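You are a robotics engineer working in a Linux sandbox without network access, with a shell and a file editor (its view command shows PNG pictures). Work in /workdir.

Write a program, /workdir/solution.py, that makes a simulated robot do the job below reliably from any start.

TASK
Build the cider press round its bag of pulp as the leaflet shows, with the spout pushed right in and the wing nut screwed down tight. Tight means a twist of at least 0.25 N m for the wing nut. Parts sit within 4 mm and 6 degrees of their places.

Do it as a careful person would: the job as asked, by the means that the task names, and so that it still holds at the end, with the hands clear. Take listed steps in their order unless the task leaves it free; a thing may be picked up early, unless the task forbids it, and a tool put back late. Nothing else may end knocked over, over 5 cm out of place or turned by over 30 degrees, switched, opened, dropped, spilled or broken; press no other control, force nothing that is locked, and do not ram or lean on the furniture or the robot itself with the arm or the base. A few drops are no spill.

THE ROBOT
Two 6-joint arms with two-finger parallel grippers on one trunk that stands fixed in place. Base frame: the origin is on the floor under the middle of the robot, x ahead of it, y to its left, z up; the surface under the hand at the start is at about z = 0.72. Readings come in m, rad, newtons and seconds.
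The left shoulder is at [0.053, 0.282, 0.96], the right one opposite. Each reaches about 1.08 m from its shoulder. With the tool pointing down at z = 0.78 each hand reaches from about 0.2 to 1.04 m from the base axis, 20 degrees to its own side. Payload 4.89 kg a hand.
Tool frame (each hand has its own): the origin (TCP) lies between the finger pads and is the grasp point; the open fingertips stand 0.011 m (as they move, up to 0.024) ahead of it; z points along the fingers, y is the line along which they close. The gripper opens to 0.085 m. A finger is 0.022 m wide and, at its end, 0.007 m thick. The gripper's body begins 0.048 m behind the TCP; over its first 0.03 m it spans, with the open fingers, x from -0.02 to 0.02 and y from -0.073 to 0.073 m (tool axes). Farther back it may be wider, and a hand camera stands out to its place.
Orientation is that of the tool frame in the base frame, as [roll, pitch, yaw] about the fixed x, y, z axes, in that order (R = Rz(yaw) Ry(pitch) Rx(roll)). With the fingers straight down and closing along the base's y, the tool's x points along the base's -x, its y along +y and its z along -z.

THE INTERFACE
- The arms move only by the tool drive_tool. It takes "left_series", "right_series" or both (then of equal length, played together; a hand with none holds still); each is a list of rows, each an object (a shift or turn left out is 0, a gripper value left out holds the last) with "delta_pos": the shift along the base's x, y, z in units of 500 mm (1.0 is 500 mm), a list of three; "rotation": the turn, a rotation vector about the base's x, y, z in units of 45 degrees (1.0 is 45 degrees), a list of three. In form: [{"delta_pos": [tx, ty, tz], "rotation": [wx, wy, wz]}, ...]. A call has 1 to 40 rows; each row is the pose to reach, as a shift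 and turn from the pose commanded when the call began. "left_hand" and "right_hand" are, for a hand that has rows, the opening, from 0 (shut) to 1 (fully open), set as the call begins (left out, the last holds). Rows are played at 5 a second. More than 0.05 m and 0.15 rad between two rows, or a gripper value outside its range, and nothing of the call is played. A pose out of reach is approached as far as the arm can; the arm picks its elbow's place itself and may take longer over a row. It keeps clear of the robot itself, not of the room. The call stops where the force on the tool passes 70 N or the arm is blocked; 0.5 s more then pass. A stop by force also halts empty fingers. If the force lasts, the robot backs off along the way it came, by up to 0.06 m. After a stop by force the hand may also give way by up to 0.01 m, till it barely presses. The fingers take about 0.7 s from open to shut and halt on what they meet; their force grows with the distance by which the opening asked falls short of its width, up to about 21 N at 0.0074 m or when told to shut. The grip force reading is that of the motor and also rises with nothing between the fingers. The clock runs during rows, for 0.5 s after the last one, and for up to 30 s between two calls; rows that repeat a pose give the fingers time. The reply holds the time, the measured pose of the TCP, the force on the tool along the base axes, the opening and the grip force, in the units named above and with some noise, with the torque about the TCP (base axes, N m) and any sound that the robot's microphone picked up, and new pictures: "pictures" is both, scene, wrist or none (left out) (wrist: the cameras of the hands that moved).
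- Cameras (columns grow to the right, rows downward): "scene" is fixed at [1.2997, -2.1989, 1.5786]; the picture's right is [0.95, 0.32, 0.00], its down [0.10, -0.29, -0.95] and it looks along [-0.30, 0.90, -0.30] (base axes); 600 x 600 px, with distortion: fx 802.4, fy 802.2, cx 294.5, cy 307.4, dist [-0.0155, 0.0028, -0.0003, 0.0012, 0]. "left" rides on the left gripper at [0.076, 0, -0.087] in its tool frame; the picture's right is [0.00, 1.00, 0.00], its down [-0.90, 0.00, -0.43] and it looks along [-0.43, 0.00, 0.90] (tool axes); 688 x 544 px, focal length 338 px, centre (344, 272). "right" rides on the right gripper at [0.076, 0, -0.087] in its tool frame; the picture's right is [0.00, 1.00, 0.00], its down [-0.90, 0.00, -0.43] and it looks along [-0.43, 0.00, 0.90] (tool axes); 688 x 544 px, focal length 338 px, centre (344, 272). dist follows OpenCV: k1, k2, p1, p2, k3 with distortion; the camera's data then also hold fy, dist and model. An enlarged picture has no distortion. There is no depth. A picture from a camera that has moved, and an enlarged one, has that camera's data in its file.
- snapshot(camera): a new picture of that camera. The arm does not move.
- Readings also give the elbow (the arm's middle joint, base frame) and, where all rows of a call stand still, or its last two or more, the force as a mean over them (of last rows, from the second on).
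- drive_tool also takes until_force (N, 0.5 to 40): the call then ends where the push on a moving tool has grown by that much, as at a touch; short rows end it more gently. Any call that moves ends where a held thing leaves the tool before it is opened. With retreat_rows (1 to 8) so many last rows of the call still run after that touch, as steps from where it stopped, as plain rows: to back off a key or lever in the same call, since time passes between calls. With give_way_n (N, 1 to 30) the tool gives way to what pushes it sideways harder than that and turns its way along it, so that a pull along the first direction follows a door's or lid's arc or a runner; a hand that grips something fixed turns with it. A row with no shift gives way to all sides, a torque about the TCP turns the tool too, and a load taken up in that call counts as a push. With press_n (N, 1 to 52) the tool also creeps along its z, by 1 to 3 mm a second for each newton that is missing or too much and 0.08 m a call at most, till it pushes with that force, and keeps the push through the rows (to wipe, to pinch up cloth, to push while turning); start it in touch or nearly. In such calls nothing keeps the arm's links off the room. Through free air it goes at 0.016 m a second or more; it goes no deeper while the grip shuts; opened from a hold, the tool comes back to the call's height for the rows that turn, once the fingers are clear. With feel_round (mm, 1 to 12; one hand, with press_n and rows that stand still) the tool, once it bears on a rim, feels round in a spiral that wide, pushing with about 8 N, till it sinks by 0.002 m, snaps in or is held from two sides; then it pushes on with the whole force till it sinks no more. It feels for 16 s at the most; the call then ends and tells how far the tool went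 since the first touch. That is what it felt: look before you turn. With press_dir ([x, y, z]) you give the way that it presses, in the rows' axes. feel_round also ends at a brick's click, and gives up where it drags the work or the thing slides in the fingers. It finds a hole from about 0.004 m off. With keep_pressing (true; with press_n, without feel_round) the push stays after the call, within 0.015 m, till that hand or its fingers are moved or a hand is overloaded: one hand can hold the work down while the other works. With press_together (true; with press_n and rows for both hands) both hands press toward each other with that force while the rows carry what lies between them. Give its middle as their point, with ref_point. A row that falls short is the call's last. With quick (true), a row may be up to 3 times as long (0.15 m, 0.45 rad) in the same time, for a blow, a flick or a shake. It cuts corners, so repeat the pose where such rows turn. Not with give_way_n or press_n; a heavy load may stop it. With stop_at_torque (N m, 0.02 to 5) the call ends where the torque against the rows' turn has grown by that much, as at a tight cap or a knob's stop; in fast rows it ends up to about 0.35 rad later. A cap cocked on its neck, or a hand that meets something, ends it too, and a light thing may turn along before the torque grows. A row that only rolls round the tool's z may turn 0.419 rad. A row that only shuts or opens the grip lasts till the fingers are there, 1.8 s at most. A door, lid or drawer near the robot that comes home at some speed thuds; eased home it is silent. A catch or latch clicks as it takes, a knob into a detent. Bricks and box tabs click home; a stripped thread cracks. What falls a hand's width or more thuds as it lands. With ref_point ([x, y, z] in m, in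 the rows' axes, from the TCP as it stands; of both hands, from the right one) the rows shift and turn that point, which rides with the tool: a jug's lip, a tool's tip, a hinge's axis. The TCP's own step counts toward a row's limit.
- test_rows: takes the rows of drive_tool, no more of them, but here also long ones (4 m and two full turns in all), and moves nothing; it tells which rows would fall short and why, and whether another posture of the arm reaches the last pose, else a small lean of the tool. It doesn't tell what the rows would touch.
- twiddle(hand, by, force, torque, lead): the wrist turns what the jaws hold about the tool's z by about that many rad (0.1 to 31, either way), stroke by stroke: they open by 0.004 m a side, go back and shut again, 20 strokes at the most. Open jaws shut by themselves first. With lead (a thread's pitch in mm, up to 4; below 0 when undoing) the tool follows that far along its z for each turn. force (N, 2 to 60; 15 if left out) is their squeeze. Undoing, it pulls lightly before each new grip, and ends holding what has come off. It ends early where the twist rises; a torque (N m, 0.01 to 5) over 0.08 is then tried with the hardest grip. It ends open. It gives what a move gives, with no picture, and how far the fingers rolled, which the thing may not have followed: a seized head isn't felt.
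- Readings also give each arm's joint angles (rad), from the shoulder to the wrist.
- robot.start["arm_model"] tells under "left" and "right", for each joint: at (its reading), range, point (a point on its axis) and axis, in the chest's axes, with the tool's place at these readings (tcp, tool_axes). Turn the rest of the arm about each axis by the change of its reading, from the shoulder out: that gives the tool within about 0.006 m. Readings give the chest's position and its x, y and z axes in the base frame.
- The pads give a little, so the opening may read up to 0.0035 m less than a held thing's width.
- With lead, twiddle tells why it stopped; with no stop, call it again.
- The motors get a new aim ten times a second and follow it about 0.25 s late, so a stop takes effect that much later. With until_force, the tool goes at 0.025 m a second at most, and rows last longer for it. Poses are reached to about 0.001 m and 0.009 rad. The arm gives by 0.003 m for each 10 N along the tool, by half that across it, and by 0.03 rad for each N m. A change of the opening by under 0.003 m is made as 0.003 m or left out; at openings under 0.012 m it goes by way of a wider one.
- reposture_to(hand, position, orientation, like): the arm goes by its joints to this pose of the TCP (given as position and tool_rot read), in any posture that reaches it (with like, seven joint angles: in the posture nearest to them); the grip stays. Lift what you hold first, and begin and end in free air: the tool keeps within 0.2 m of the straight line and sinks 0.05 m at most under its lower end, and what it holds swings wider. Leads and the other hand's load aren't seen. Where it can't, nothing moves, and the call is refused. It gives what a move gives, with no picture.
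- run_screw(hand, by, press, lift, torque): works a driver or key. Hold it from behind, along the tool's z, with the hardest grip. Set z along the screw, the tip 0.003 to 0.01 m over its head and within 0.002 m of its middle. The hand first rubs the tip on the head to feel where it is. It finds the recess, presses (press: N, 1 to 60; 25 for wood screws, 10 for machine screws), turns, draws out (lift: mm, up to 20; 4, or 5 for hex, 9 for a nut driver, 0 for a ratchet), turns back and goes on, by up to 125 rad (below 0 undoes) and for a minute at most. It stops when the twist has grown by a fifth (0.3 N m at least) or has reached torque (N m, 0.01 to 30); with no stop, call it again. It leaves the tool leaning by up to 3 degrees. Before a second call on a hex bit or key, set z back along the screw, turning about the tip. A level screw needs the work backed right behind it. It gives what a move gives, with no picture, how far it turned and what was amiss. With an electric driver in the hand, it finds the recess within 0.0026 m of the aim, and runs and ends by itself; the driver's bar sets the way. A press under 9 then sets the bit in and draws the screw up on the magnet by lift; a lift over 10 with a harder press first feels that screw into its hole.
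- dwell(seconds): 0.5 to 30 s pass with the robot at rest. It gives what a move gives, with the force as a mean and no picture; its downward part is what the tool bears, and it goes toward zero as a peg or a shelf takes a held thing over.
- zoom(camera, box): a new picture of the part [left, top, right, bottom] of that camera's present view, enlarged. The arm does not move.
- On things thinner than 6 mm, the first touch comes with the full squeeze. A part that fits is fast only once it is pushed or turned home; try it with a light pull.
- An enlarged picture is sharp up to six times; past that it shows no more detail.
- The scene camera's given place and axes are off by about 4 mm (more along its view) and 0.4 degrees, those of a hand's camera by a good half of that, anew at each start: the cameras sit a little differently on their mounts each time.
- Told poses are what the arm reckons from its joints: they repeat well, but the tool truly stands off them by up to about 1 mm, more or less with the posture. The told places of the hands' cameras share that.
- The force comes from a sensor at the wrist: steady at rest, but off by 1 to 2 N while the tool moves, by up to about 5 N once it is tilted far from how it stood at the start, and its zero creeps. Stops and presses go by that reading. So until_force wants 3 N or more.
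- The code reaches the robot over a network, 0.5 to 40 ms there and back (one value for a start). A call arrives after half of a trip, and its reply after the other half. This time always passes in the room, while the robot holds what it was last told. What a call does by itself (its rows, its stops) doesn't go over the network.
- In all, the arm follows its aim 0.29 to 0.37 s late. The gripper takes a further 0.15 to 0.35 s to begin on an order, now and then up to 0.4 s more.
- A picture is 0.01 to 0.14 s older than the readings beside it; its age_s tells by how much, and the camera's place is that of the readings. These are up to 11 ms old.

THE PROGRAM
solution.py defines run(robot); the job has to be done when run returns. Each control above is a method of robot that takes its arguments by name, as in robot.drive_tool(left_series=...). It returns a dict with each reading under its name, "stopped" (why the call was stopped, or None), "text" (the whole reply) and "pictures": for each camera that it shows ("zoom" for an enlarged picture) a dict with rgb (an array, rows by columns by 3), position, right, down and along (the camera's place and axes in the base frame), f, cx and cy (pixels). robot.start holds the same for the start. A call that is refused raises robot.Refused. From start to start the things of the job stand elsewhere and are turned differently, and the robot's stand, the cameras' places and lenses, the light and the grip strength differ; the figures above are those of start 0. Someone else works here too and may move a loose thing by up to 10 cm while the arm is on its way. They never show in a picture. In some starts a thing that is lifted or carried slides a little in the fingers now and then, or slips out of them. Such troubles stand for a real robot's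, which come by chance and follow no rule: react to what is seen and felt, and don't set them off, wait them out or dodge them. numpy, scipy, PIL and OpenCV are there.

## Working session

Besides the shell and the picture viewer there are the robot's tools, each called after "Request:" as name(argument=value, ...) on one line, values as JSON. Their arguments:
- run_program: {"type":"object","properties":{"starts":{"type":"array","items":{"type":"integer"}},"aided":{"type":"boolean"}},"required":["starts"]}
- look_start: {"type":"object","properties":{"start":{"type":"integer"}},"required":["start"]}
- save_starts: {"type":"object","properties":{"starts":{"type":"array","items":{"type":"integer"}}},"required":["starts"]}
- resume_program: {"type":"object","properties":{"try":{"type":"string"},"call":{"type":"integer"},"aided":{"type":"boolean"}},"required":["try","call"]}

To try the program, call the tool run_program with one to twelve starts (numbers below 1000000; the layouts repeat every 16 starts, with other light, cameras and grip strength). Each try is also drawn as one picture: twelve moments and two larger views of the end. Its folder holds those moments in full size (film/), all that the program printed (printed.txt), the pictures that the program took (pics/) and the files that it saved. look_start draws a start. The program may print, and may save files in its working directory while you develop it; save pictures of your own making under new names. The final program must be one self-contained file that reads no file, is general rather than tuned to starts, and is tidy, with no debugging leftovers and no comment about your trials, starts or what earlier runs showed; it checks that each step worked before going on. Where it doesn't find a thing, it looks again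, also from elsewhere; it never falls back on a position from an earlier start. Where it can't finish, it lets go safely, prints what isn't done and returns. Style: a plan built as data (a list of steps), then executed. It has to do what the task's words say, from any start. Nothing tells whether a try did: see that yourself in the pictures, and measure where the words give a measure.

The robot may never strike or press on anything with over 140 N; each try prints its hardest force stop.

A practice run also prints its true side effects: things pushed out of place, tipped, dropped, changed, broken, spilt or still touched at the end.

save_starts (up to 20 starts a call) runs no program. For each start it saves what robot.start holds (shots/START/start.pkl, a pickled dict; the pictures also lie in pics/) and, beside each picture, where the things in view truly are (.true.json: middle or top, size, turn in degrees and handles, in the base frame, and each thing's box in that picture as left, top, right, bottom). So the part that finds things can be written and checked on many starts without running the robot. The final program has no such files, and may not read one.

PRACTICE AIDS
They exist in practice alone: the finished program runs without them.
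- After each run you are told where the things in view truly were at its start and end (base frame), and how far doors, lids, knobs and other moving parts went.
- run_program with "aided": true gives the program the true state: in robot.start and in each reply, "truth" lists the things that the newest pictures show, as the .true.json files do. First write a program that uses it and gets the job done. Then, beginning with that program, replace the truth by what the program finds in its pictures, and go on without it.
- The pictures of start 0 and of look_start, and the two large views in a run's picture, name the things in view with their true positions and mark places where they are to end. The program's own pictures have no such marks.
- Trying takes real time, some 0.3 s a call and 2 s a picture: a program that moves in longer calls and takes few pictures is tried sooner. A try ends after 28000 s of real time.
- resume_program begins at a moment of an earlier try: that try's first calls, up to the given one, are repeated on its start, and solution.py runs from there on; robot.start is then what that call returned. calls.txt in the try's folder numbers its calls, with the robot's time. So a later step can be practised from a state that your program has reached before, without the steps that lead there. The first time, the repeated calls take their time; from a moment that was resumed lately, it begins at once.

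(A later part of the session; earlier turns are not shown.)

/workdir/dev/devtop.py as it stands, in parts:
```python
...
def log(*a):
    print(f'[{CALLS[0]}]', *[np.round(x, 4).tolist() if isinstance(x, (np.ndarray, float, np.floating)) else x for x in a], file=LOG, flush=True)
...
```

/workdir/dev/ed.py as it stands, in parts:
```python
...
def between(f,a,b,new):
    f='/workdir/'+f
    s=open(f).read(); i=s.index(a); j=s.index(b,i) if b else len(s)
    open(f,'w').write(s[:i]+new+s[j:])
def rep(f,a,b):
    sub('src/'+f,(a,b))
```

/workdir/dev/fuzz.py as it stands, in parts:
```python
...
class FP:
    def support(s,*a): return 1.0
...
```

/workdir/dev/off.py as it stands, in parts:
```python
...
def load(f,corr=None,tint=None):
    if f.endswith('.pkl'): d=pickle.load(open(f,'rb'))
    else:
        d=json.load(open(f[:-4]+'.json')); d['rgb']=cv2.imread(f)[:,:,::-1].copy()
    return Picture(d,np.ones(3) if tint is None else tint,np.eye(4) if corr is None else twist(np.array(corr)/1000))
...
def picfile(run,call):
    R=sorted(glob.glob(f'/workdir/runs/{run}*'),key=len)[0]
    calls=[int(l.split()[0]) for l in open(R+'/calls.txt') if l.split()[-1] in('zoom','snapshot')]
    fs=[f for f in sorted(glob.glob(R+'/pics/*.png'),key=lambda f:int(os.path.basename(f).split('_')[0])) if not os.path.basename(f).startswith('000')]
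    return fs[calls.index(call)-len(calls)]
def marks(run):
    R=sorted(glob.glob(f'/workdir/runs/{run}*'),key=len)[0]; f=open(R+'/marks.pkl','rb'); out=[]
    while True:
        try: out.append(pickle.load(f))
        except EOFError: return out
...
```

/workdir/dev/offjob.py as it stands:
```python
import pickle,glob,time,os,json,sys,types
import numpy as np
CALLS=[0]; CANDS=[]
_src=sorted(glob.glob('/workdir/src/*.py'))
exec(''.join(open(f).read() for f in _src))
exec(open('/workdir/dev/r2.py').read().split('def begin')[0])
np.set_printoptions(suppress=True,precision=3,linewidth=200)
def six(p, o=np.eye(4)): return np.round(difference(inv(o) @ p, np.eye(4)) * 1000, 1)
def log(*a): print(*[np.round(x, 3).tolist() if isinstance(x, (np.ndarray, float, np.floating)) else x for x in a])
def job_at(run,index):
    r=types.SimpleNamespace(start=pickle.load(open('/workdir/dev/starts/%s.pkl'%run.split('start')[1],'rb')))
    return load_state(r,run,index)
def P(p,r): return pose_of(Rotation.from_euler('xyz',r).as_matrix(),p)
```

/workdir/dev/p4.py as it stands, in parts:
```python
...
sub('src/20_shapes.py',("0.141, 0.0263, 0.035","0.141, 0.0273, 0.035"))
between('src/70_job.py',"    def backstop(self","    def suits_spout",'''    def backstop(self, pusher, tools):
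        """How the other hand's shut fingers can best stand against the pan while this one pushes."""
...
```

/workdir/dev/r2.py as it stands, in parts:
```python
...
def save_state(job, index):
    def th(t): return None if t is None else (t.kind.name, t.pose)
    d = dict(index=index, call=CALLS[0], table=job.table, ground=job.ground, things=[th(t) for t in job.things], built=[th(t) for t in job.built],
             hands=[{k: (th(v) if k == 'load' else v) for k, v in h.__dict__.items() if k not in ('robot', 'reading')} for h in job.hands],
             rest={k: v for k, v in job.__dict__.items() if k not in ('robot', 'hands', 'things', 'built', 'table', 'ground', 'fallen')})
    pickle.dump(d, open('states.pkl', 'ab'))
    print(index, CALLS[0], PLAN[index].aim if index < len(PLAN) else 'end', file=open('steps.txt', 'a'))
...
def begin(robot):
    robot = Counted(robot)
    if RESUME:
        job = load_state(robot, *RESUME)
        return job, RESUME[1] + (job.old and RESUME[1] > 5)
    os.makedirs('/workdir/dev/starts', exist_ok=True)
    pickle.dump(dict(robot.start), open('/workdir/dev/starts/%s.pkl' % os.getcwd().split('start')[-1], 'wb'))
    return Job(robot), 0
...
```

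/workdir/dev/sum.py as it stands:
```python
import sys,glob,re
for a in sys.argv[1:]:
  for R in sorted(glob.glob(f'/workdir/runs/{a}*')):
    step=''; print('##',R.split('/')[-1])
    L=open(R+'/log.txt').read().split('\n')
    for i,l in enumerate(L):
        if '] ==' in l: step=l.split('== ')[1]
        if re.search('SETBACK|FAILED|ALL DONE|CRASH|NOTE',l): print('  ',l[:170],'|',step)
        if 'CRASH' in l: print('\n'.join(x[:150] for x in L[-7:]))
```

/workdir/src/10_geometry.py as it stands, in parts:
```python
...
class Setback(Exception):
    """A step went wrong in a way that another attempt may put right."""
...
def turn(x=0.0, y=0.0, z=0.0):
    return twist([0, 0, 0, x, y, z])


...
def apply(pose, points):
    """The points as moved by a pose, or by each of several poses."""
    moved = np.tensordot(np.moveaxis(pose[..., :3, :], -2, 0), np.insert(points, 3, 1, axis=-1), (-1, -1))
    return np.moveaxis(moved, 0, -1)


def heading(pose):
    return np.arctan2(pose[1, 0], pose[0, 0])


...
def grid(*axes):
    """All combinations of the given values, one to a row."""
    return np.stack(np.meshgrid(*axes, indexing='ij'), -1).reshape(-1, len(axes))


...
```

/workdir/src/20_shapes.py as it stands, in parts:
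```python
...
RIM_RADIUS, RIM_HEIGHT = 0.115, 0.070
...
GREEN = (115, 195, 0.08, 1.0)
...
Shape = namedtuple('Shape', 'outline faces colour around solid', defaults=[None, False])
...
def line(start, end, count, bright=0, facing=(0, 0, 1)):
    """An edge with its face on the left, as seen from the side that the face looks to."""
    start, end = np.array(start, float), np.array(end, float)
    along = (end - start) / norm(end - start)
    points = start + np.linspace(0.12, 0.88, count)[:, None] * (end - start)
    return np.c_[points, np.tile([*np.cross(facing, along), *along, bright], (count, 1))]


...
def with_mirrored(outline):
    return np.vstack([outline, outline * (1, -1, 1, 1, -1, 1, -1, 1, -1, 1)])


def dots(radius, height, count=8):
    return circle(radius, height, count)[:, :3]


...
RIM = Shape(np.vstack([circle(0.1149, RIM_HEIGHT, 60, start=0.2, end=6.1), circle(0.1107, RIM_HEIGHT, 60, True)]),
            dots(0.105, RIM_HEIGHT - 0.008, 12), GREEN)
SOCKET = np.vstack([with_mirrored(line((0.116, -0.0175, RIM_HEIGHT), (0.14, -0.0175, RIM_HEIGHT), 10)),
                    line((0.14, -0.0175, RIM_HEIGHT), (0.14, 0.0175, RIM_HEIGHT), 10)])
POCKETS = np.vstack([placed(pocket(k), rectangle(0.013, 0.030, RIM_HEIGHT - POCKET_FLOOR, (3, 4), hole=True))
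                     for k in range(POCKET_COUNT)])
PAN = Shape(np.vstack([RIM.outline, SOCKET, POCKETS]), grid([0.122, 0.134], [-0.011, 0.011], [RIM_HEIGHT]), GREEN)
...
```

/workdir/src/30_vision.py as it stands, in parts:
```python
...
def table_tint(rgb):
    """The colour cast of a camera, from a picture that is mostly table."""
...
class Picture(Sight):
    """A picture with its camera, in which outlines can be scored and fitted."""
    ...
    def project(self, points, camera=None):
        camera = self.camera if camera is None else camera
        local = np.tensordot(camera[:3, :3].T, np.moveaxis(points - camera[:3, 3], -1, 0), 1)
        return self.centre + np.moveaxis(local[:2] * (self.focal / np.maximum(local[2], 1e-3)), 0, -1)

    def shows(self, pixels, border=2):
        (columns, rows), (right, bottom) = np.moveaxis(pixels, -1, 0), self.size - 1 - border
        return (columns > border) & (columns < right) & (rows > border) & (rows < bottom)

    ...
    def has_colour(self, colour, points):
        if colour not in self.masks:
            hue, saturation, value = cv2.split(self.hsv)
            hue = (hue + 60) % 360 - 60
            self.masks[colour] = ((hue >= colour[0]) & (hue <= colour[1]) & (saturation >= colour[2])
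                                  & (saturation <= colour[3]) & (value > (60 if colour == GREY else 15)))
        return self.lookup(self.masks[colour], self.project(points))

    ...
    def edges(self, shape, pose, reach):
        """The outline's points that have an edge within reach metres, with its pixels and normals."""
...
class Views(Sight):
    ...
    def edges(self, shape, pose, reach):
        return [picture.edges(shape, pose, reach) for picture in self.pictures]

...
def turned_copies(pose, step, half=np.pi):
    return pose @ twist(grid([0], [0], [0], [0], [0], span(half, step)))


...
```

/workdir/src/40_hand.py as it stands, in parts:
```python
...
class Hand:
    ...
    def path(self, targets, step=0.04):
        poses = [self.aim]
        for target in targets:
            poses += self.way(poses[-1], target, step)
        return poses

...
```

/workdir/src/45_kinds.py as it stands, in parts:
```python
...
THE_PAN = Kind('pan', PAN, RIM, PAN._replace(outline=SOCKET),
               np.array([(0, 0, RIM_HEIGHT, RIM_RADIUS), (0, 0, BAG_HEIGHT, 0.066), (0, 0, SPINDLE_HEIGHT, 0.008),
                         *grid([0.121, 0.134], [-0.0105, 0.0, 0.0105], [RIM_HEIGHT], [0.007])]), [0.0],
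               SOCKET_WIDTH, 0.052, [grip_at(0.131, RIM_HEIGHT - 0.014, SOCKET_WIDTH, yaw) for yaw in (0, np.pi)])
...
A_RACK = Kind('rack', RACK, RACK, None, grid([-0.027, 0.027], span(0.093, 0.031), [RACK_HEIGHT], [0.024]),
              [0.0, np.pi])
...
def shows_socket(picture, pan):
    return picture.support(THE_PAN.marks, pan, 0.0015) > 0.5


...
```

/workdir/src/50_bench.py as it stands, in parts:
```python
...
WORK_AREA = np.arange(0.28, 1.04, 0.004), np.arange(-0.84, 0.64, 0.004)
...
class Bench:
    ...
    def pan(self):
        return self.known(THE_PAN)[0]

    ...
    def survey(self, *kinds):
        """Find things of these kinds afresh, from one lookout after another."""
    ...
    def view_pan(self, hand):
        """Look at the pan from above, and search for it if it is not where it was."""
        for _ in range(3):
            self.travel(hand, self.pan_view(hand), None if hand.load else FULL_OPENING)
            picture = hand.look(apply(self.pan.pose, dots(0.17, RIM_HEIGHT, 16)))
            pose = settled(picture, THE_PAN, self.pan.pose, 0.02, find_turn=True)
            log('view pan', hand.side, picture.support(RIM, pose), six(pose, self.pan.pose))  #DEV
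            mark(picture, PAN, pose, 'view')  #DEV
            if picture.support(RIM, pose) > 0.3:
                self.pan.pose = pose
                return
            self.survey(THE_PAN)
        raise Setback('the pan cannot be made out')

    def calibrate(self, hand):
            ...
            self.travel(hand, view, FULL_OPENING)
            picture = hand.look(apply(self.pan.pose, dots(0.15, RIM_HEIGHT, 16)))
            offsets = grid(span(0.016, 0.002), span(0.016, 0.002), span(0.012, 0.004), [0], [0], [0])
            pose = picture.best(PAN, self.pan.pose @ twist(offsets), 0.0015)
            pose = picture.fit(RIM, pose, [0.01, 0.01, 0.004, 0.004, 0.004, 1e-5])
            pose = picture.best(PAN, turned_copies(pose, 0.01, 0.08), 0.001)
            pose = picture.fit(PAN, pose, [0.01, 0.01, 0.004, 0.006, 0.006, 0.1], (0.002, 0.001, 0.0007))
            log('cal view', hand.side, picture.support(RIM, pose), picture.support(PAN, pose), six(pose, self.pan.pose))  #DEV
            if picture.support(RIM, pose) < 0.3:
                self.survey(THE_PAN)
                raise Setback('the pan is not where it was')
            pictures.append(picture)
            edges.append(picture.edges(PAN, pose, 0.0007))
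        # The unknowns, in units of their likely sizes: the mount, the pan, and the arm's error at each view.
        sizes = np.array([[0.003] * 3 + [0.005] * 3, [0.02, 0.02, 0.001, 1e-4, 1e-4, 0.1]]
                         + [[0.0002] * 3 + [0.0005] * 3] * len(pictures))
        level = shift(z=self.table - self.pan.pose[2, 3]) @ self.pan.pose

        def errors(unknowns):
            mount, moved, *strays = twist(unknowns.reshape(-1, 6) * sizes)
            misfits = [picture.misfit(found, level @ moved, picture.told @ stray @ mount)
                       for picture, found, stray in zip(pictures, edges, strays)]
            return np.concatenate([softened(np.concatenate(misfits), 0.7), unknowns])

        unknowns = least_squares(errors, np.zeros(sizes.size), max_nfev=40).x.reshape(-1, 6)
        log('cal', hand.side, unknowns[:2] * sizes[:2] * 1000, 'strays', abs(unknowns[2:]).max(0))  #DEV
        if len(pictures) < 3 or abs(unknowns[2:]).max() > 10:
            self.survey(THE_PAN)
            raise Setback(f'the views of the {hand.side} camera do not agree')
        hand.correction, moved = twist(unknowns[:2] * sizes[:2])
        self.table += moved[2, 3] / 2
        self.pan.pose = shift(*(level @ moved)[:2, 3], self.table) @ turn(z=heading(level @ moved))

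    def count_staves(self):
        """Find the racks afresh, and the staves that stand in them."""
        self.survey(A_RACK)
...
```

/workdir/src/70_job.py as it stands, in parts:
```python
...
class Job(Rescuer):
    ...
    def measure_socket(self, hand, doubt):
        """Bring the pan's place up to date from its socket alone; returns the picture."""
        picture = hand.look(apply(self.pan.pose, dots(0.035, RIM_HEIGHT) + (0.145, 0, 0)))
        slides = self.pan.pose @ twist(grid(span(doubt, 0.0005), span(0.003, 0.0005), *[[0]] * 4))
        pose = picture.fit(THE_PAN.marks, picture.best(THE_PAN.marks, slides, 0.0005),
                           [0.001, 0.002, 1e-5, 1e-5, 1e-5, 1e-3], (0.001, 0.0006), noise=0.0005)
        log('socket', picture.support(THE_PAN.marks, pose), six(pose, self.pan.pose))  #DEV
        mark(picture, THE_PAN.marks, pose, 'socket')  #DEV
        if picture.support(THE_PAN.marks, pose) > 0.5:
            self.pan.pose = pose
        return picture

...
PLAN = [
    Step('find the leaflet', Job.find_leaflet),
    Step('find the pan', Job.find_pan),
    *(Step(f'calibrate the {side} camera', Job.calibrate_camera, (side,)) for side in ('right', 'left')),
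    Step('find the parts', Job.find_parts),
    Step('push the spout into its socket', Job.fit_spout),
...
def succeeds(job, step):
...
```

```bash
cd /workdir && cat dev/off.py | head -30; cat > dev/c1.py <<'E'
import sys; sys.path.insert(0,'/workdir/dev')
from off import *
import off; off.log=lambda *a:None
import collections
for run in sys.argv[1:]:
    out=[]
    for m in marks(run):
        if m['tag'] not in('view','pan'): continue
        f=picfile(run,m['call']); d=json.load(open(f[:-4]+'.json')); d['rgb']=cv2.imread(f)[:,:,::-1].copy()
        p=Picture(d,m['tint']); p.camera=m['camera']
        px=p.project(apply(m['pose'],dots(0.1128,RIM_HEIGHT,60))); px=px[p.shows(px)].round().astype(int)
        h=p.hsv[px[:,1],px[:,0]]; h=h[(h[:,0]>70)&(h[:,0]<260)]
        if len(h)>10: out.append((m['call'],np.quantile(h[:,0],[.1,.5,.9]).round(),np.quantile(h[:,1],[.1,.5,.9]).round(3),np.median(h[:,2]).round(),p.support(RIM,m['pose']),m['tint']))
    for o in out[:4]: print(run,o)
E
python dev/c1.py 025_start45 025_start24 025_start23 025_start51
```

```text
import pickle,glob,time,os,json,sys
CALLS=[0]
exec(''.join(open(f).read() for f in sorted(glob.glob('/workdir/src/[1-4]*.py'))))
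np.set_printoptions(suppress=True,precision=3,linewidth=200)
def six(p, o=np.eye(4)):
    return np.round(difference(inv(o) @ p, np.eye(4)) * 1000, 1)
def load(f,corr=None,tint=None):
    if f.endswith('.pkl'): d=pickle.load(open(f,'rb'))
    else:
        d=json.load(open(f[:-4]+'.json')); d['rgb']=cv2.imread(f)[:,:,::-1].copy()
    return Picture(d,np.ones(3) if tint is None else tint,np.eye(4) if corr is None else twist(np.array(corr)/1000))
def drawn(picture,shape,pose):
    im=np.clip(picture.image,0,255).astype(np.uint8)
    for u in picture.project(apply(pose,shape.outline[:,:3])):
        if abs(u).max()<2000: cv2.circle(im,(int(u[0]*16),int(u[1]*16)),16,(255,0,255),-1,cv2.LINE_AA,4)
    return im
def save(ims,n,sc=0.6,fn='/workdir/pics/m1.png'):
    ims=list(ims)
    while len(ims)%n: ims.append(ims[0]*0)
    W=np.vstack([np.hstack(ims[i:i+n]) for i in range(0,len(ims),n)])
    cv2.imwrite(fn,cv2.resize(W,None,fx=sc,fy=sc,interpolation=cv2.INTER_AREA)[:,:,::-1])
def picfile(run,call):
    R=sorted(glob.glob(f'/workdir/runs/{run}*'),key=len)[0]
    calls=[int(l.split()[0]) for l in open(R+'/calls.txt') if l.split()[-1] in('zoom','snapshot')]
    fs=[f for f in sorted(glob.glob(R+'/pics/*.png'),key=lambda f:int(os.path.basename(f).split('_')[0])) if not os.path.basename(f).startswith('000')]
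    return fs[calls.index(call)-len(calls)]
def marks(run):
    R=sorted(glob.glob(f'/workdir/runs/{run}*'),key=len)[0]; f=open(R+'/marks.pkl','rb'); out=[]
    while True:
        try: out.append(pickle.load(f))
025_start45 (6, array([162., 170., 176.]), array([0.135, 0.211, 0.294]), np.float32(180.0), np.float64(0.25833333333333336), array([1.07 , 1.012, 0.918]))
025_start45 (17, array([163., 171., 176.]), array([0.136, 0.203, 0.294]), np.float32(180.0), np.float64(0.275), array([1.07 , 1.012, 0.918]))
025_start45 (21, array([162., 167., 173.]), array([0.142, 0.191, 0.257]), np.float32(158.0), np.float64(0.25), array([1.07 , 1.012, 0.918]))
025_start45 (24, array([162., 170., 176.]), array([0.139, 0.206, 0.287]), np.float32(187.0), np.float64(0.2833333333333333), array([1.07 , 1.012, 0.918]))
025_start24 (6, array([158., 162., 164.]), array([0.192, 0.271, 0.302]), np.float32(177.0), np.float64(0.9583333333333334), array([1.03 , 1.001, 0.969]))
025_start24 (66, array([159., 164., 170.]), array([0.194, 0.211, 0.25 ]), np.float32(167.0), np.float64(0.95), array([1.057, 1.004, 0.94 ]))
025_start24 (85, array([156., 162., 168.]), array([0.185, 0.232, 0.284]), np.float32(172.0), np.float64(0.9166666666666666), array([1.03 , 1.001, 0.969]))
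025_start24 (95, array([157., 161., 166.]), array([0.198, 0.217, 0.241]), np.float32(161.0), np.float64(0.9333333333333333), array([1.057, 1.004, 0.94 ]))
025_start23 (6, array([162., 165., 172.]), array([0.137, 0.257, 0.324]), np.float32(160.0), np.float64(0.375), array([1.026, 1.003, 0.971]))
025_start23 (90, array([160., 166., 170.]), array([0.164, 0.205, 0.227]), np.float32(161.0), np.float64(0.9583333333333334), array([0.99 , 1.006, 1.005]))
025_start23 (109, array([163., 167., 173.]), array([0.157, 0.207, 0.293]), np.float32(172.0), np.float64(0.9083333333333333), array([1.026, 1.003, 0.971]))
025_start23 (118, array([163., 167., 170.]), array([0.18, 0.21, 0.26]), np.float32(164.0), np.float64(0.8833333333333333), array([1.026, 1.003, 0.971]))
025_start51 (6, array([157., 160., 163.]), array([0.268, 0.311, 0.358]), np.float32(111.0), np.float64(0.7333333333333333), array([1.115, 1.028, 0.856]))
025_start51 (70, array([154., 160., 167.]), array([0.239, 0.3  , 0.344]), np.float32(100.0), np.float64(0.9083333333333333), array([1.115, 1.028, 0.856]))
025_start51 (82, array([162., 167., 171.]), array([0.238, 0.269, 0.325]), np.float32(75.0), np.float64(0.9), array([1.243, 0.997, 0.759]))
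025_start51 (101, array([155., 161., 166.]), array([0.247, 0.303, 0.34 ]), np.float32(89.0), np.float64(0.9166666666666666), array([1.115, 1.028, 0.856]))
```

```bash
cd /workdir && cat dev/ed.py; grep -n "SOCKET\b\|PAN\b" src/*.py | grep -v "THE_PAN\b.*THE_PAN\b" | grep "[^_]PAN\b\|SOCKET\b" | cut -c1-170; grep -h "view pan" runs/02[25]*/log.txt | awk '{print $5}' | sort -n | awk '{a[NR]=$1} END{for(i=1;i<=NR;i+=4) printf "%s ", a[i]; print NR}'
```

```text
def sub(f,*pairs):
    f='/workdir/'+f
    s=open(f).read()
    for a,b in pairs:
        assert a in s,(f,a)
        s=s.replace(a,b)
    open(f,'w').write(s)
def between(f,a,b,new):
    f='/workdir/'+f
    s=open(f).read(); i=s.index(a); j=s.index(b,i) if b else len(s)
    open(f,'w').write(s[:i]+new+s[j:])
def rep(f,a,b):
    sub('src/'+f,(a,b))
src/20_shapes.py:113:SOCKET = np.vstack([with_mirrored(line((0.116, -0.0175, RIM_HEIGHT), (0.14, -0.0175, RIM_HEIGHT), 10)),
src/20_shapes.py:117:PAN = Shape(np.vstack([RIM.outline, SOCKET, POCKETS]), grid([0.122, 0.134], [-0.011, 0.011], [RIM_HEIGHT]), GREEN)
src/45_kinds.py:54:THE_PAN = Kind('pan', PAN, RIM, PAN._replace(outline=SOCKET),
src/50_bench.py:202:            mark(picture, PAN, pose, 'view')  #DEV
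src/50_bench.py:218:            pose = picture.best(PAN, self.pan.pose @ twist(offsets), 0.0015)
src/50_bench.py:220:            pose = picture.best(PAN, turned_copies(pose, 0.01, 0.08), 0.001)
src/50_bench.py:221:            pose = picture.fit(PAN, pose, [0.01, 0.01, 0.004, 0.006, 0.006, 0.1], (0.002, 0.001, 0.0007))
src/50_bench.py:222:            log('cal view', hand.side, picture.support(RIM, pose), picture.support(PAN, pose), six(pose, self.pan.pose))  #DEV
src/50_bench.py:227:            edges.append(picture.edges(PAN, pose, 0.0007))
src/60_handling.py:118:        pose = picture.fit(PAN, self.pan.pose, [0.002, 0.002, 1e-5, 1e-5, 1e-5, 0.01])
src/60_handling.py:119:        log('pan', hand.side, picture.support(RIM, pose), picture.support(PAN, pose), six(pose, self.pan.pose))  #DEV
src/60_handling.py:120:        mark(picture, PAN, pose, 'pan')  #DEV
0.225 0.25 0.2667 0.425 0.475 0.7417 0.9 0.9083 0.9083 0.9167 0.925 0.925 0.9583 50
```

```bash
cd /workdir && python - <<'E'
import sys; sys.path.insert(0,'dev')
from ed import *
between('src/20_shapes.py','SOCKET = np.vstack(','POCKETS = ','''SOCKET = Shape(np.vstack([with_mirrored(line((0.116, -0.0175, RIM_HEIGHT), (0.14, -0.0175, RIM_HEIGHT), 10)),
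                          line((0.14, -0.0175, RIM_HEIGHT), (0.14, 0.0175, RIM_HEIGHT), 10)]),
               grid([0.122, 0.134], [-0.011, 0.011], [RIM_HEIGHT]), GREEN)
''')
rep('20_shapes.py',"PAN = Shape(np.vstack([RIM.outline, SOCKET, POCKETS]), grid([0.122, 0.134], [-0.011, 0.011], [RIM_HEIGHT]), GREEN)","PAN = RIM._replace(outline=np.vstack([RIM.outline, SOCKET.outline, POCKETS]))")
rep('45_kinds.py',"PAN._replace(outline=SOCKET)","SOCKET")
rep('45_kinds.py',"picture.support(THE_PAN.marks, pan, 0.0015)","picture.support(SOCKET, pan, 0.0015)")
rep('70_job.py',"THE_PAN.marks","SOCKET")
rep('50_bench.py',"""            log('view pan', hand.side, picture.support(RIM, pose), six""","""            log('view pan', hand.side, picture.support(RIM, pose, 0.0015), six""")
rep('50_bench.py',"""            if picture.support(RIM, pose) > 0.3:
                self.pan.pose = pose""","""            if picture.support(RIM, pose, 0.0015) > 0.45:
                self.pan.pose = pose""")
rep('50_bench.py',"""            if picture.support(RIM, pose) < 0.3:
                self.survey(THE_PAN)
                raise Setback('the pan is not where it was')
            pictures.append(picture)
            edges.append(picture.edges(PAN, pose, 0.0007))
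""","""            in_view = picture.support(RIM, pose) > 0.3
            if in_view:
                pictures.append(picture)
                edges.append(picture.edges(PAN, pose, 0.0007))
        if len(pictures) < 3:
            raise Setback('the pan is not where it was')
""")
rep('50_bench.py',"""        if len(pictures) < 3 or abs(unknowns[2:]).max() > 10:
            self.survey(THE_PAN)
            raise""","""        if abs(unknowns[2:]).max() > 10:
            raise""")
rep('50_bench.py',"""turn(z=heading(level @ moved))
""","""turn(z=heading(level @ moved))
        if not in_view:
            self.view_pan(hand)
""")
E
cat > dev/p5.py <<'E'
def run(robot):
    job, first = begin(robot)
    for index, step in list(enumerate(PLAN))[:5]:
        save_state(job, index); log('==', step.aim)
        if not succeeds(job, step):
            log('FAILED', step.aim); print('FAILED', step.aim); return
    save_state(job, 5); log('ALL DONE'); print('SEEN', job.table)
E
python dev/build.py dev dev/r2.py dev/p5.py
```

```text
2208 lines
```

Request:
run_program(starts=[45,38,39,40,41,42,43,44])

```text
start 45: the program did not end by itself; ended at 75 s after 36 calls; force stops 0; side effects: none; picture: runs/026_start45/film.png
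truly, at the start (base frame, m): press pan middle [0.688, -0.184, 0.84], turned 104.0 degrees; oak stave middle [0.624, -0.592, 0.79], turned 180.0 degrees; oak stave middle [0.625, -0.534, 0.79], turned 180.0 degrees; oak stave middle [0.625, -0.476, 0.79], turned 180.0 degrees; oak stave middle [0.625, -0.418, 0.79], turned 180.0 degrees; oak stave middle [0.568, -0.563, 0.79], turned 180.0 degrees; oak stave middle [0.569, -0.505, 0.79], turned 180.0 degrees; oak stave middle [0.569, -0.447, 0.79], turned 180.0 degrees; oak stave middle [0.569, 0.034, 0.79], turned 165.0 degrees; oak stave middle [0.584, 0.09, 0.79], turned 165.0 degrees; oak stave middle [0.599, 0.146, 0.79], turned 165.0 degrees; oak stave middle [0.614, 0.202, 0.79], turned 165.0 degrees; oak stave middle [0.522, 0.076, 0.79], turned 165.0 degrees; oak stave middle [0.537, 0.132, 0.79], turned 165.0 degrees; oak stave middle [0.553, 0.188, 0.79], turned 165.0 degrees; basket hoop middle [0.803, -0.55, 0.741], turned -160.0 degrees
truly, at the end (base frame, m): press pan middle [0.688, -0.184, 0.84], turned 104.0 degrees; oak stave middle [0.624, -0.592, 0.79], turned 180.0 degrees; oak stave middle [0.625, -0.534, 0.79], turned 180.0 degrees; oak stave middle [0.625, -0.476, 0.79], turned 180.0 degrees; oak stave middle [0.625, -0.418, 0.79], turned 180.0 degrees; oak stave middle [0.568, -0.563, 0.79], turned 180.0 degrees; oak stave middle [0.569, -0.505, 0.79], turned 180.0 degrees; oak stave middle [0.569, -0.447, 0.79], turned 180.0 degrees; oak stave middle [0.569, 0.034, 0.79], turned 165.0 degrees; oak stave middle [0.584, 0.09, 0.79], turned 165.0 degrees; oak stave middle [0.599, 0.146, 0.79], turned 165.0 degrees; oak stave middle [0.614, 0.202, 0.79], turned 165.0 degrees; oak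 stave middle [0.522, 0.076, 0.79], turned 165.0 degrees; oak stave middle [0.537, 0.132, 0.79], turned 165.0 degrees; oak stave middle [0.553, 0.188, 0.79], turned 165.0 degrees; basket hoop middle [0.803, -0.55, 0.741], turned -160.0 degrees

start 38: the program ran to its end; ended at 114 s after 60 calls; force stops 0; side effects: none; picture: runs/026_start38/film.png
truly, at the start (base frame, m): press pan middle [0.565, -0.146, 0.84], turned 90.0 degrees; oak stave middle [0.557, -0.486, 0.79], turned -177.0 degrees; oak stave middle [0.553, -0.428, 0.79], turned -177.0 degrees; oak stave middle [0.55, -0.37, 0.79], turned -177.0 degrees; oak stave middle [0.547, -0.312, 0.79], turned -177.0 degrees; oak stave middle [0.499, -0.46, 0.79], turned -177.0 degrees; oak stave middle [0.496, -0.402, 0.79], turned -177.0 degrees; oak stave middle [0.493, -0.344, 0.79], turned -177.0 degrees; oak stave middle [0.526, 0.052, 0.79], turned -159.0 degrees; oak stave middle [0.505, 0.106, 0.79], turned -159.0 degrees; oak stave middle [0.484, 0.16, 0.79], turned -159.0 degrees; oak stave middle [0.463, 0.214, 0.79], turned -159.0 degrees; oak stave middle [0.464, 0.058, 0.79], turned -159.0 degrees; oak stave middle [0.443, 0.112, 0.79], turned -159.0 degrees; oak stave middle [0.422, 0.167, 0.79], turned -159.0 degrees; basket hoop middle [0.714, -0.527, 0.741], turned 23.0 degrees
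truly, at the end (base frame, m): press pan middle [0.565, -0.146, 0.84], turned 90.0 degrees; oak stave middle [0.557, -0.486, 0.79], turned -177.0 degrees; oak stave middle [0.553, -0.428, 0.79], turned -177.0 degrees; oak stave middle [0.55, -0.37, 0.79], turned -177.0 degrees; oak stave middle [0.547, -0.312, 0.79], turned -177.0 degrees; oak stave middle [0.499, -0.46, 0.79], turned -177.0 degrees; oak stave middle [0.496, -0.402, 0.79], turned -177.0 degrees; oak stave middle [0.493, -0.344, 0.79], turned -177.0 degrees; oak stave middle [0.526, 0.052, 0.79], turned -159.0 degrees; oak stave middle [0.505, 0.106, 0.79], turned -159.0 degrees; oak stave middle [0.484, 0.16, 0.79], turned -159.0 degrees; oak stave middle [0.463, 0.214, 0.79], turned -159.0 degrees; oak stave middle [0.464, 0.058, 0.79], turned -159.0 degrees; oak stave middle [0.443, 0.112, 0.79], turned -159.0 degrees; oak stave middle [0.422, 0.167, 0.79], turned -159.0 degrees; basket hoop middle [0.714, -0.527, 0.741], turned 23.0 degrees
SEEN 0.7195148451428603

start 39: the program ran to its end; ended at 106 s after 59 calls; force stops 0; side effects: none; picture: runs/026_start39/film.png
truly, at the start (base frame, m): press pan middle [0.568, -0.161, 0.84], turned -74.0 degrees; oak stave middle [0.539, -0.526, 0.79], turned -163.0 degrees; oak stave middle [0.522, -0.47, 0.79], turned -163.0 degrees; oak stave middle [0.505, -0.415, 0.79], turned -163.0 degrees; oak stave middle [0.488, -0.359, 0.79], turned -163.0 degrees; oak stave middle [0.477, -0.514, 0.79], turned -163.0 degrees; oak stave middle [0.46, -0.459, 0.79], turned -163.0 degrees; oak stave middle [0.443, -0.404, 0.79], turned -163.0 degrees; oak stave middle [0.451, 0.056, 0.79], turned 178.0 degrees; oak stave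 middle [0.453, 0.114, 0.79], turned 178.0 degrees; oak stave middle [0.454, 0.172, 0.79], turned 178.0 degrees; oak stave middle [0.456, 0.23, 0.79], turned 178.0 degrees; oak stave middle [0.396, 0.087, 0.79], turned 178.0 degrees; oak stave middle [0.398, 0.145, 0.79], turned 178.0 degrees; oak stave middle [0.399, 0.203, 0.79], turned 178.0 degrees; basket hoop middle [0.705, -0.628, 0.741], turned -24.0 degrees
truly, at the end (base frame, m): press pan middle [0.568, -0.161, 0.84], turned -74.0 degrees; oak stave middle [0.539, -0.526, 0.79], turned -163.0 degrees; oak stave middle [0.522, -0.47, 0.79], turned -163.0 degrees; oak stave middle [0.505, -0.415, 0.79], turned -163.0 degrees; oak stave middle [0.488, -0.359, 0.79], turned -163.0 degrees; oak stave middle [0.477, -0.514, 0.79], turned -163.0 degrees; oak stave middle [0.46, -0.459, 0.79], turned -163.0 degrees; oak stave middle [0.443, -0.404, 0.79], turned -163.0 degrees; oak stave middle [0.451, 0.056, 0.79], turned 178.0 degrees; oak stave middle [0.453, 0.114, 0.79], turned 178.0 degrees; oak stave middle [0.454, 0.172, 0.79], turned 178.0 degrees; oak stave middle [0.456, 0.23, 0.79], turned 178.0 degrees; oak stave middle [0.396, 0.087, 0.79], turned 178.0 degrees; oak stave middle [0.398, 0.145, 0.79], turned 178.0 degrees; oak stave middle [0.399, 0.203, 0.79], turned 178.0 degrees; basket hoop middle [0.705, -0.628, 0.741], turned -24.0 degrees
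SEEN 0.7197636867422863

start 40: the program ran to its end; ended at 106 s after 57 calls; force stops 0; side effects: none; picture: runs/026_start40/film.png
truly, at the start (base frame, m): press pan middle [0.533, -0.129, 0.84], turned 102.0 degrees; oak stave middle [0.518, -0.501, 0.79], turned 163.0 degrees; oak stave middle [0.536, -0.445, 0.79], turned 163.0 degrees; oak stave middle [0.553, -0.39, 0.79], turned 163.0 degrees; oak stave middle [0.57, -0.335, 0.79], turned 163.0 degrees; oak stave middle [0.474, -0.456, 0.79], turned 163.0 degrees; oak stave middle [0.491, -0.401, 0.79], turned 163.0 degrees; oak stave middle [0.508, -0.346, 0.79], turned 163.0 degrees; oak stave middle [0.556, 0.092, 0.79], turned -151.0 degrees; oak stave middle [0.528, 0.143, 0.79], turned -151.0 degrees; oak stave middle [0.5, 0.194, 0.79], turned -151.0 degrees; oak stave middle [0.472, 0.245, 0.79], turned -151.0 degrees; oak stave middle [0.493, 0.09, 0.79], turned -151.0 degrees; oak stave middle [0.465, 0.141, 0.79], turned -151.0 degrees; oak stave middle [0.437, 0.192, 0.79], turned -151.0 degrees; basket hoop middle [0.715, -0.465, 0.741], turned 3.0 degrees
truly, at the end (base frame, m): press pan middle [0.533, -0.129, 0.84], turned 102.0 degrees; oak stave middle [0.518, -0.501, 0.79], turned 163.0 degrees; oak stave middle [0.536, -0.445, 0.79], turned 163.0 degrees; oak stave middle [0.553, -0.39, 0.79], turned 163.0 degrees; oak stave middle [0.57, -0.335, 0.79], turned 163.0 degrees; oak stave middle [0.474, -0.456, 0.79], turned 163.0 degrees; oak stave middle [0.491, -0.401, 0.79], turned 163.0 degrees; oak stave middle [0.508, -0.346, 0.79], turned 163.0 degrees; oak stave middle [0.556, 0.092, 0.79], turned -151.0 degrees; oak stave middle [0.528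, 0.143, 0.79], turned -151.0 degrees; oak stave middle [0.5, 0.194, 0.79], turned -151.0 degrees; oak stave middle [0.472, 0.245, 0.79], turned -151.0 degrees; oak stave middle [0.493, 0.09, 0.79], turned -151.0 degrees; oak stave middle [0.465, 0.141, 0.79], turned -151.0 degrees; oak stave middle [0.437, 0.192, 0.79], turned -151.0 degrees; basket hoop middle [0.715, -0.465, 0.741], turned 3.0 degrees
SEEN 0.7197665583622125

start 41: the program did not end by itself; ended at 87 s after 44 calls; force stops 0; side effects: none; picture: runs/026_start41/film.png
truly, at the start (base frame, m): press pan middle [0.481, -0.155, 0.84], turned -110.0 degrees; oak stave middle [0.494, -0.551, 0.79], turned 154.0 degrees; oak stave middle [0.52, -0.499, 0.79], turned 154.0 degrees; oak stave middle [0.545, -0.446, 0.79], turned 154.0 degrees; oak stave middle [0.57, -0.394, 0.79], turned 154.0 degrees; oak stave middle [0.457, -0.5, 0.79], turned 154.0 degrees; oak stave middle [0.482, -0.448, 0.79], turned 154.0 degrees; oak stave middle [0.507, -0.396, 0.79], turned 154.0 degrees; oak stave middle [0.514, 0.098, 0.79], turned -166.0 degrees; oak stave middle [0.5, 0.155, 0.79], turned -166.0 degrees; oak stave middle [0.487, 0.211, 0.79], turned -166.0 degrees; oak stave middle [0.473, 0.267, 0.79], turned -166.0 degrees; oak stave middle [0.453, 0.113, 0.79], turned -166.0 degrees; oak stave middle [0.439, 0.17, 0.79], turned -166.0 degrees; oak stave middle [0.425, 0.226, 0.79], turned -166.0 degrees; basket hoop middle [0.725, -0.607, 0.741], turned -104.0 degrees
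truly, at the end (base frame, m): press pan middle [0.481, -0.155, 0.84], turned -110.0 degrees; oak stave middle [0.494, -0.551, 0.79], turned 154.0 degrees; oak stave middle [0.52, -0.499, 0.79], turned 154.0 degrees; oak stave middle [0.545, -0.446, 0.79], turned 154.0 degrees; oak stave middle [0.57, -0.394, 0.79], turned 154.0 degrees; oak stave middle [0.457, -0.5, 0.79], turned 154.0 degrees; oak stave middle [0.482, -0.448, 0.79], turned 154.0 degrees; oak stave middle [0.507, -0.396, 0.79], turned 154.0 degrees; oak stave middle [0.514, 0.098, 0.79], turned -166.0 degrees; oak stave middle [0.5, 0.155, 0.79], turned -166.0 degrees; oak stave middle [0.487, 0.211, 0.79], turned -166.0 degrees; oak stave middle [0.473, 0.267, 0.79], turned -166.0 degrees; oak stave middle [0.453, 0.113, 0.79], turned -166.0 degrees; oak stave middle [0.439, 0.17, 0.79], turned -166.0 degrees; oak stave middle [0.425, 0.226, 0.79], turned -166.0 degrees; basket hoop middle [0.725, -0.607, 0.741], turned -104.0 degrees

start 42: the program ran to its end; ended at 141 s after 78 calls; force stops 0; side effects: none; picture: runs/026_start42/film.png
truly, at the start (base frame, m): press pan middle [0.423, -0.08, 0.84], turned 92.0 degrees; oak stave middle [0.58, -0.422, 0.79], turned 179.0 degrees; oak stave middle [0.58, -0.364, 0.79], turned 179.0 degrees; oak stave middle [0.581, -0.306, 0.79], turned 179.0 degrees; oak stave middle [0.581, -0.248, 0.79], turned 179.0 degrees; oak stave middle [0.524, -0.392, 0.79], turned 179.0 degrees; oak stave middle [0.524, -0.334, 0.79], turned 179.0 degrees; oak stave middle [0.525, -0.276, 0.79], turned 179.0 degrees; oak stave middle [0.439, 0.176, 0.79], turned 148.0 degrees; oak stave middle [0.469, 0.225, 0.79], turned 148.0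 degrees; oak stave middle [0.499, 0.275, 0.79], turned 148.0 degrees; oak stave middle [0.53, 0.324, 0.79], turned 148.0 degrees; oak stave middle [0.406, 0.23, 0.79], turned 148.0 degrees; oak stave middle [0.437, 0.279, 0.79], turned 148.0 degrees; oak stave middle [0.467, 0.329, 0.79], turned 148.0 degrees; basket hoop middle [0.756, -0.434, 0.741], turned -117.0 degrees
truly, at the end (base frame, m): press pan middle [0.423, -0.08, 0.84], turned 92.0 degrees; oak stave middle [0.58, -0.422, 0.79], turned 179.0 degrees; oak stave middle [0.58, -0.364, 0.79], turned 179.0 degrees; oak stave middle [0.581, -0.306, 0.79], turned 179.0 degrees; oak stave middle [0.581, -0.248, 0.79], turned 179.0 degrees; oak stave middle [0.524, -0.392, 0.79], turned 179.0 degrees; oak stave middle [0.524, -0.334, 0.79], turned 179.0 degrees; oak stave middle [0.525, -0.276, 0.79], turned 179.0 degrees; oak stave middle [0.439, 0.176, 0.79], turned 148.0 degrees; oak stave middle [0.469, 0.225, 0.79], turned 148.0 degrees; oak stave middle [0.499, 0.275, 0.79], turned 148.0 degrees; oak stave middle [0.53, 0.324, 0.79], turned 148.0 degrees; oak stave middle [0.406, 0.23, 0.79], turned 148.0 degrees; oak stave middle [0.437, 0.279, 0.79], turned 148.0 degrees; oak stave middle [0.467, 0.329, 0.79], turned 148.0 degrees; basket hoop middle [0.756, -0.434, 0.741], turned -117.0 degrees
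SEEN 0.7198472861176858

start 43: the program ran to its end; ended at 114 s after 63 calls; force stops 0; side effects: none; picture: runs/026_start43/film.png
truly, at the start (base frame, m): press pan middle [0.422, -0.004, 0.84], turned -18.0 degrees; oak stave middle [0.628, -0.408, 0.79], turned -156.0 degrees; oak stave middle [0.604, -0.355, 0.79], turned -156.0 degrees; oak stave middle [0.581, -0.302, 0.79], turned -156.0 degrees; oak stave middle [0.558, -0.249, 0.79], turned -156.0 degrees; oak stave middle [0.565, -0.404, 0.79], turned -156.0 degrees; oak stave middle [0.541, -0.351, 0.79], turned -156.0 degrees; oak stave middle [0.518, -0.298, 0.79], turned -156.0 degrees; oak stave middle [0.555, 0.214, 0.79], turned -166.0 degrees; oak stave middle [0.54, 0.27, 0.79], turned -166.0 degrees; oak stave middle [0.526, 0.327, 0.79], turned -166.0 degrees; oak stave middle [0.512, 0.383, 0.79], turned -166.0 degrees; oak stave middle [0.493, 0.229, 0.79], turned -166.0 degrees; oak stave middle [0.479, 0.285, 0.79], turned -166.0 degrees; oak stave middle [0.465, 0.341, 0.79], turned -166.0 degrees; basket hoop middle [0.789, -0.332, 0.741], turned 84.0 degrees
truly, at the end (base frame, m): press pan middle [0.422, -0.004, 0.84], turned -18.0 degrees; oak stave middle [0.628, -0.408, 0.79], turned -156.0 degrees; oak stave middle [0.604, -0.355, 0.79], turned -156.0 degrees; oak stave middle [0.581, -0.302, 0.79], turned -156.0 degrees; oak stave middle [0.558, -0.249, 0.79], turned -156.0 degrees; oak stave middle [0.565, -0.404, 0.79], turned -156.0 degrees; oak stave middle [0.541, -0.351, 0.79], turned -156.0 degrees; oak stave middle [0.518, -0.298, 0.79], turned -156.0 degrees; oak stave middle [0.555, 0.214, 0.79], turned -166.0 degrees; oak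 stave middle [0.54, 0.27, 0.79], turned -166.0 degrees; oak stave middle [0.526, 0.327, 0.79], turned -166.0 degrees; oak stave middle [0.512, 0.383, 0.79], turned -166.0 degrees; oak stave middle [0.493, 0.229, 0.79], turned -166.0 degrees; oak stave middle [0.479, 0.285, 0.79], turned -166.0 degrees; oak stave middle [0.465, 0.341, 0.79], turned -166.0 degrees; basket hoop middle [0.789, -0.332, 0.741], turned 84.0 degrees
SEEN 0.7197926334950406

start 44: the program ran to its end; ended at 105 s after 56 calls; force stops 0; side effects: none; picture: runs/026_start44/film.png
truly, at the start (base frame, m): press pan middle [0.69, -0.114, 0.84], turned 78.0 degrees; oak stave middle [0.63, -0.535, 0.79], turned 179.0 degrees; oak stave middle [0.631, -0.477, 0.79], turned 179.0 degrees; oak stave middle [0.631, -0.419, 0.79], turned 179.0 degrees; oak stave middle [0.632, -0.361, 0.79], turned 179.0 degrees; oak stave middle [0.574, -0.505, 0.79], turned 179.0 degrees; oak stave middle [0.575, -0.447, 0.79], turned 179.0 degrees; oak stave middle [0.576, -0.389, 0.79], turned 179.0 degrees; oak stave middle [0.582, 0.113, 0.79], turned -171.0 degrees; oak stave middle [0.573, 0.171, 0.79], turned -171.0 degrees; oak stave middle [0.563, 0.228, 0.79], turned -171.0 degrees; oak stave middle [0.554, 0.285, 0.79], turned -171.0 degrees; oak stave middle [0.522, 0.133, 0.79], turned -171.0 degrees; oak stave middle [0.513, 0.19, 0.79], turned -171.0 degrees; oak stave middle [0.503, 0.247, 0.79], turned -171.0 degrees; basket hoop middle [0.769, -0.507, 0.741], turned -93.0 degrees
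truly, at the end (base frame, m): press pan middle [0.69, -0.114, 0.84], turned 78.0 degrees; oak stave middle [0.63, -0.535, 0.79], turned 179.0 degrees; oak stave middle [0.631, -0.477, 0.79], turned 179.0 degrees; oak stave middle [0.631, -0.419, 0.79], turned 179.0 degrees; oak stave middle [0.632, -0.361, 0.79], turned 179.0 degrees; oak stave middle [0.574, -0.505, 0.79], turned 179.0 degrees; oak stave middle [0.575, -0.447, 0.79], turned 179.0 degrees; oak stave middle [0.576, -0.389, 0.79], turned 179.0 degrees; oak stave middle [0.582, 0.113, 0.79], turned -171.0 degrees; oak stave middle [0.573, 0.171, 0.79], turned -171.0 degrees; oak stave middle [0.563, 0.228, 0.79], turned -171.0 degrees; oak stave middle [0.554, 0.285, 0.79], turned -171.0 degrees; oak stave middle [0.522, 0.133, 0.79], turned -171.0 degrees; oak stave middle [0.513, 0.19, 0.79], turned -171.0 degrees; oak stave middle [0.503, 0.247, 0.79], turned -171.0 degrees; basket hoop middle [0.769, -0.507, 0.741], turned -93.0 degrees
SEEN 0.7197476459160068
```

```bash
cd /workdir; python dev/sum.py 026; for s in 45 41; do ls runs/026_start$s | tr '\n' ' '; echo; tail -5 runs/026_start$s/log.txt | cut -c1-200; tail -5 runs/026_start$s/printed.txt | cut -c1-300; tail -3 runs/026_start$s/calls.txt | cut -c1-200; done; free -m; dmesg 2>/dev/null | tail -5
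```

```text
## 026_start38
   [60] ALL DONE | find the parts
## 026_start39
   [59] ALL DONE | find the parts
## 026_start40
   [57] ALL DONE | find the parts
## 026_start41
## 026_start42
   [78] ALL DONE | find the parts
## 026_start43
   [63] ALL DONE | find the parts
## 026_start44
   [56] ALL DONE | find the parts
## 026_start45
calls.txt film film.png log.txt m003_leaflet.jpg m006_pan.jpg m031_rack.jpg m032_rack.jpg m033_rack.jpg marks.pkl pics printed.txt solution.py states.pkl steps.txt trace.txt 
[27] cal left [[1.2797, 1.9804, 1.7822, 0.4926, -1.4538, -1.7218], [-1.0209, -1.0062, -0.1033, 0.0017, -0.0051, -1.3921]] strays [0.1084, 0.2704, 0.9998, 0.3693, 0.1039, 0.2018]
[27] == find the parts
[31] spot rack right 0.7476 0.585 0.9 0.6 [597.6, -504.4, 719.7, -0.0, 0.0, -1.2]
[32] spot rack right 0.3677 0.2756 0.525 0.4125 [548.1, 65.0, 719.7, 0.0, 0.0, -267.9]
[33] spot rack right 0.3334 0.1302 0.4167 0.2375 [994.6, 194.9, 719.7, 0.0, 0.0, -822.4]
34 71.4 s drive_tool
35 74.5 s drive_tool
36 74.5 s snapshot
calls.txt film film.png log.txt m003_leaflet.jpg m012_pan.jpg m038_rack.jpg m039_rack.jpg m040_rack.jpg m041_rack.jpg marks.pkl pics printed.txt solution.py states.pkl steps.txt trace.txt 
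[34] == find the parts
[38] spot rack right 0.7492 0.6975 0.9 0.7 [507.2, -459.8, 719.7, 0.0, 0.0, 2691.4]
[39] spot rack right 0.4266 0.1562 0.4167 0.2875 [978.7, 156.8, 719.7, -0.0, -0.0, -707.2]
[40] spot rack right 0.4176 0.0625 0.3333 0.175 [937.1, 189.0, 719.7, -0.0, 0.0, -780.3]
[41] spot rack right 0.3832 0.0087 0.2333 0.025 [984.6, 117.0, 719.7, -0.0, -0.0, -832.3]
42 83.6 s drive_tool
43 86.8 s drive_tool
44 86.9 s snapshot
               total        used        free      shared  buff/cache   available
Mem:            3984         351        3560          13         294        3633
Swap:              0           0           0
```

```bash
cd /workdir && cat > dev/c2.py <<'E'
import sys; sys.path.insert(0,'/workdir/dev')
from offjob import *
import resource
for run in sys.argv[1:]:
    f=sorted(glob.glob(f'/workdir/runs/{run}/pics/*left.png'))[-1]
    st=pickle.load(open('/workdir/dev/starts/%s.pkl'%run.split('start')[1],'rb'))
    d=json.load(open(f[:-4]+'.json')); d['rgb']=cv2.imread(f)[:,:,::-1].copy()
    p=Picture(d,table_tint(st['pictures']['left']['rgb']))
    places=grid(*WORK_AREA,[0.72]); places=places[p.shows(p.project(places),10)]
    k=A_RACK; c=p.has_colour(k.outer.colour,places+(0,0,k.outer.faces[:,2].mean()))
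    print(f,p.tint,len(places),c.sum(),len(turned_copies(np.eye(4),0.007/k.radius)),len(k.outer.faces),len(k.outer.around),len(k.outer.outline))
    cv2.imwrite(f'/workdir/pics/c_{run}.png',np.hstack([d['rgb'][:,:,::-1],np.dstack([p.masks[k.outer.colour]*255]*3)]).astype(np.uint8))
E
python dev/c2.py 026_start45 026_start41; python -c "
import cv2,numpy as np
cv2.imwrite('pics/m1.png',cv2.resize(np.vstack([cv2.imread('pics/c_026_start45.png'),cv2.imread('pics/c_026_start41.png')]),None,fx=.7,fy=.7))"; sed -n '/^RACK = /,/^[A-Z_]* = .*Shape(np.vstack(\[circle/p' src/20_shapes.py | head -12; cat src/10_geometry.py
```

```text
/workdir/runs/026_start45/pics/047_left.png [1.075 1.002 0.923] 43216 11283 109 12 10 80
/workdir/runs/026_start41/pics/057_left.png [1.048 1.019 0.933] 43299 11091 109 12 10 80
RACK = Shape(rectangle(0.096, 0.2293, RACK_HEIGHT, (14, 26)),
             grid([-0.041, 0.0, 0.041], [-0.107, -0.04, 0.04, 0.107], [RACK_HEIGHT]), WOOD,
             np.vstack([grid([-0.062, 0.062], [-0.1, 0.1], [0.02]), grid([-0.04, 0.0, 0.04], [-0.128, 0.128], [0.02])]))

SPOUT = Shape(np.vstack([
    with_mirrored(line((-0.017, -0.012, SPOUT_HEIGHT), (0.031, -0.012, SPOUT_HEIGHT), 16)),
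    with_mirrored(line((0.031, -0.0095, SPOUT_HEIGHT), (-0.017, -0.0095, SPOUT_HEIGHT), 12)),
    with_mirrored(line((-0.017, -0.0095, SPOUT_HEIGHT), (-0.017, -0.012, SPOUT_HEIGHT), 3, bright=1)),
    with_mirrored(line((-0.033, -0.012, 0.004), (-0.017, -0.012, SPOUT_HEIGHT), 5)),
    line((-0.033, 0.0095, 0.0027), (-0.033, -0.0095, 0.0027), 8),
    line((0.033, -0.0085, 0.0025), (0.033, 0.0085, 0.0025), 8)]),
    grid([-0.028, -0.01, 0.01, 0.028], [-0.006, 0.006], [0.007]), COPPER,
"""Build the cider press round its bag of pulp, in the order of the leaflet.

Parts are found by fitting their outlines to pictures from the hand cameras. Each part is measured
again in the fingers, set in place under a force guard and checked before the next step begins.
Poses are 4 x 4 matrices and lengths are in metres. A part's frame has its origin under its middle.
"""
from collections import namedtuple
from contextlib import suppress
from copy import copy
from dataclasses import dataclass, replace
from itertools import product
from typing import Optional, Sequence

import cv2
import numpy as np
from numpy.linalg import inv, norm
from scipy.ndimage import median_filter
from scipy.optimize import least_squares, linear_sum_assignment
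from scipy.spatial.distance import cdist
from scipy.spatial.transform import Rotation


class Setback(Exception):
    """A step went wrong in a way that another attempt may put right."""


class OutOfReach(Setback):
    """A fallen part was found, but cannot be taken up as things stand."""


# ---------------------------------------------------------------------------------------------
# Poses
# ---------------------------------------------------------------------------------------------

def pose_of(rotation, position):
    pose = np.eye(4)
    pose[:3, :3], pose[:3, 3] = rotation, position
    return pose


def shift(x=0.0, y=0.0, z=0.0):
    return pose_of(np.eye(3), (x, y, z))


def turn(x=0.0, y=0.0, z=0.0):
    return twist([0, 0, 0, x, y, z])


def twist(step):
    """The pose, or poses, of a shift and a rotation vector given as six numbers."""
    step = np.asarray(step, float)
    poses = np.zeros(step.shape[:-1] + (4, 4))
    poses[..., :3, :3] = Rotation.from_rotvec(step[..., 3:]).as_matrix()
    poses[..., :3, 3], poses[..., 3, 3] = step[..., :3], 1
    return poses


def difference(target, origin):
    """The shift and the rotation vector, along the base axes, that lead from origin to target."""
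    rotation = Rotation.from_matrix(target[:3, :3] @ origin[:3, :3].T)
    return np.concatenate([target[:3, 3] - origin[:3, 3], rotation.as_rotvec()])


def displaced(origin, step):
    return pose_of(twist(step)[:3, :3] @ origin[:3, :3], origin[:3, 3] + step[:3])


def apply(pose, points):
    """The points as moved by a pose, or by each of several poses."""
    moved = np.tensordot(np.moveaxis(pose[..., :3, :], -2, 0), np.insert(points, 3, 1, axis=-1), (-1, -1))
    return np.moveaxis(moved, 0, -1)


def heading(pose):
    return np.arctan2(pose[1, 0], pose[0, 0])


def wrapped(angle):
    return (angle + np.pi) % (2 * np.pi) - np.pi


def grid(*axes):
    """All combinations of the given values, one to a row."""
    return np.stack(np.meshgrid(*axes, indexing='ij'), -1).reshape(-1, len(axes))


def span(half, step):
    count = int(round(half / step))
    return np.arange(-count, count + 1) * step


DOWN = np.diag([-1.0, 1.0, -1.0, 1.0])
```

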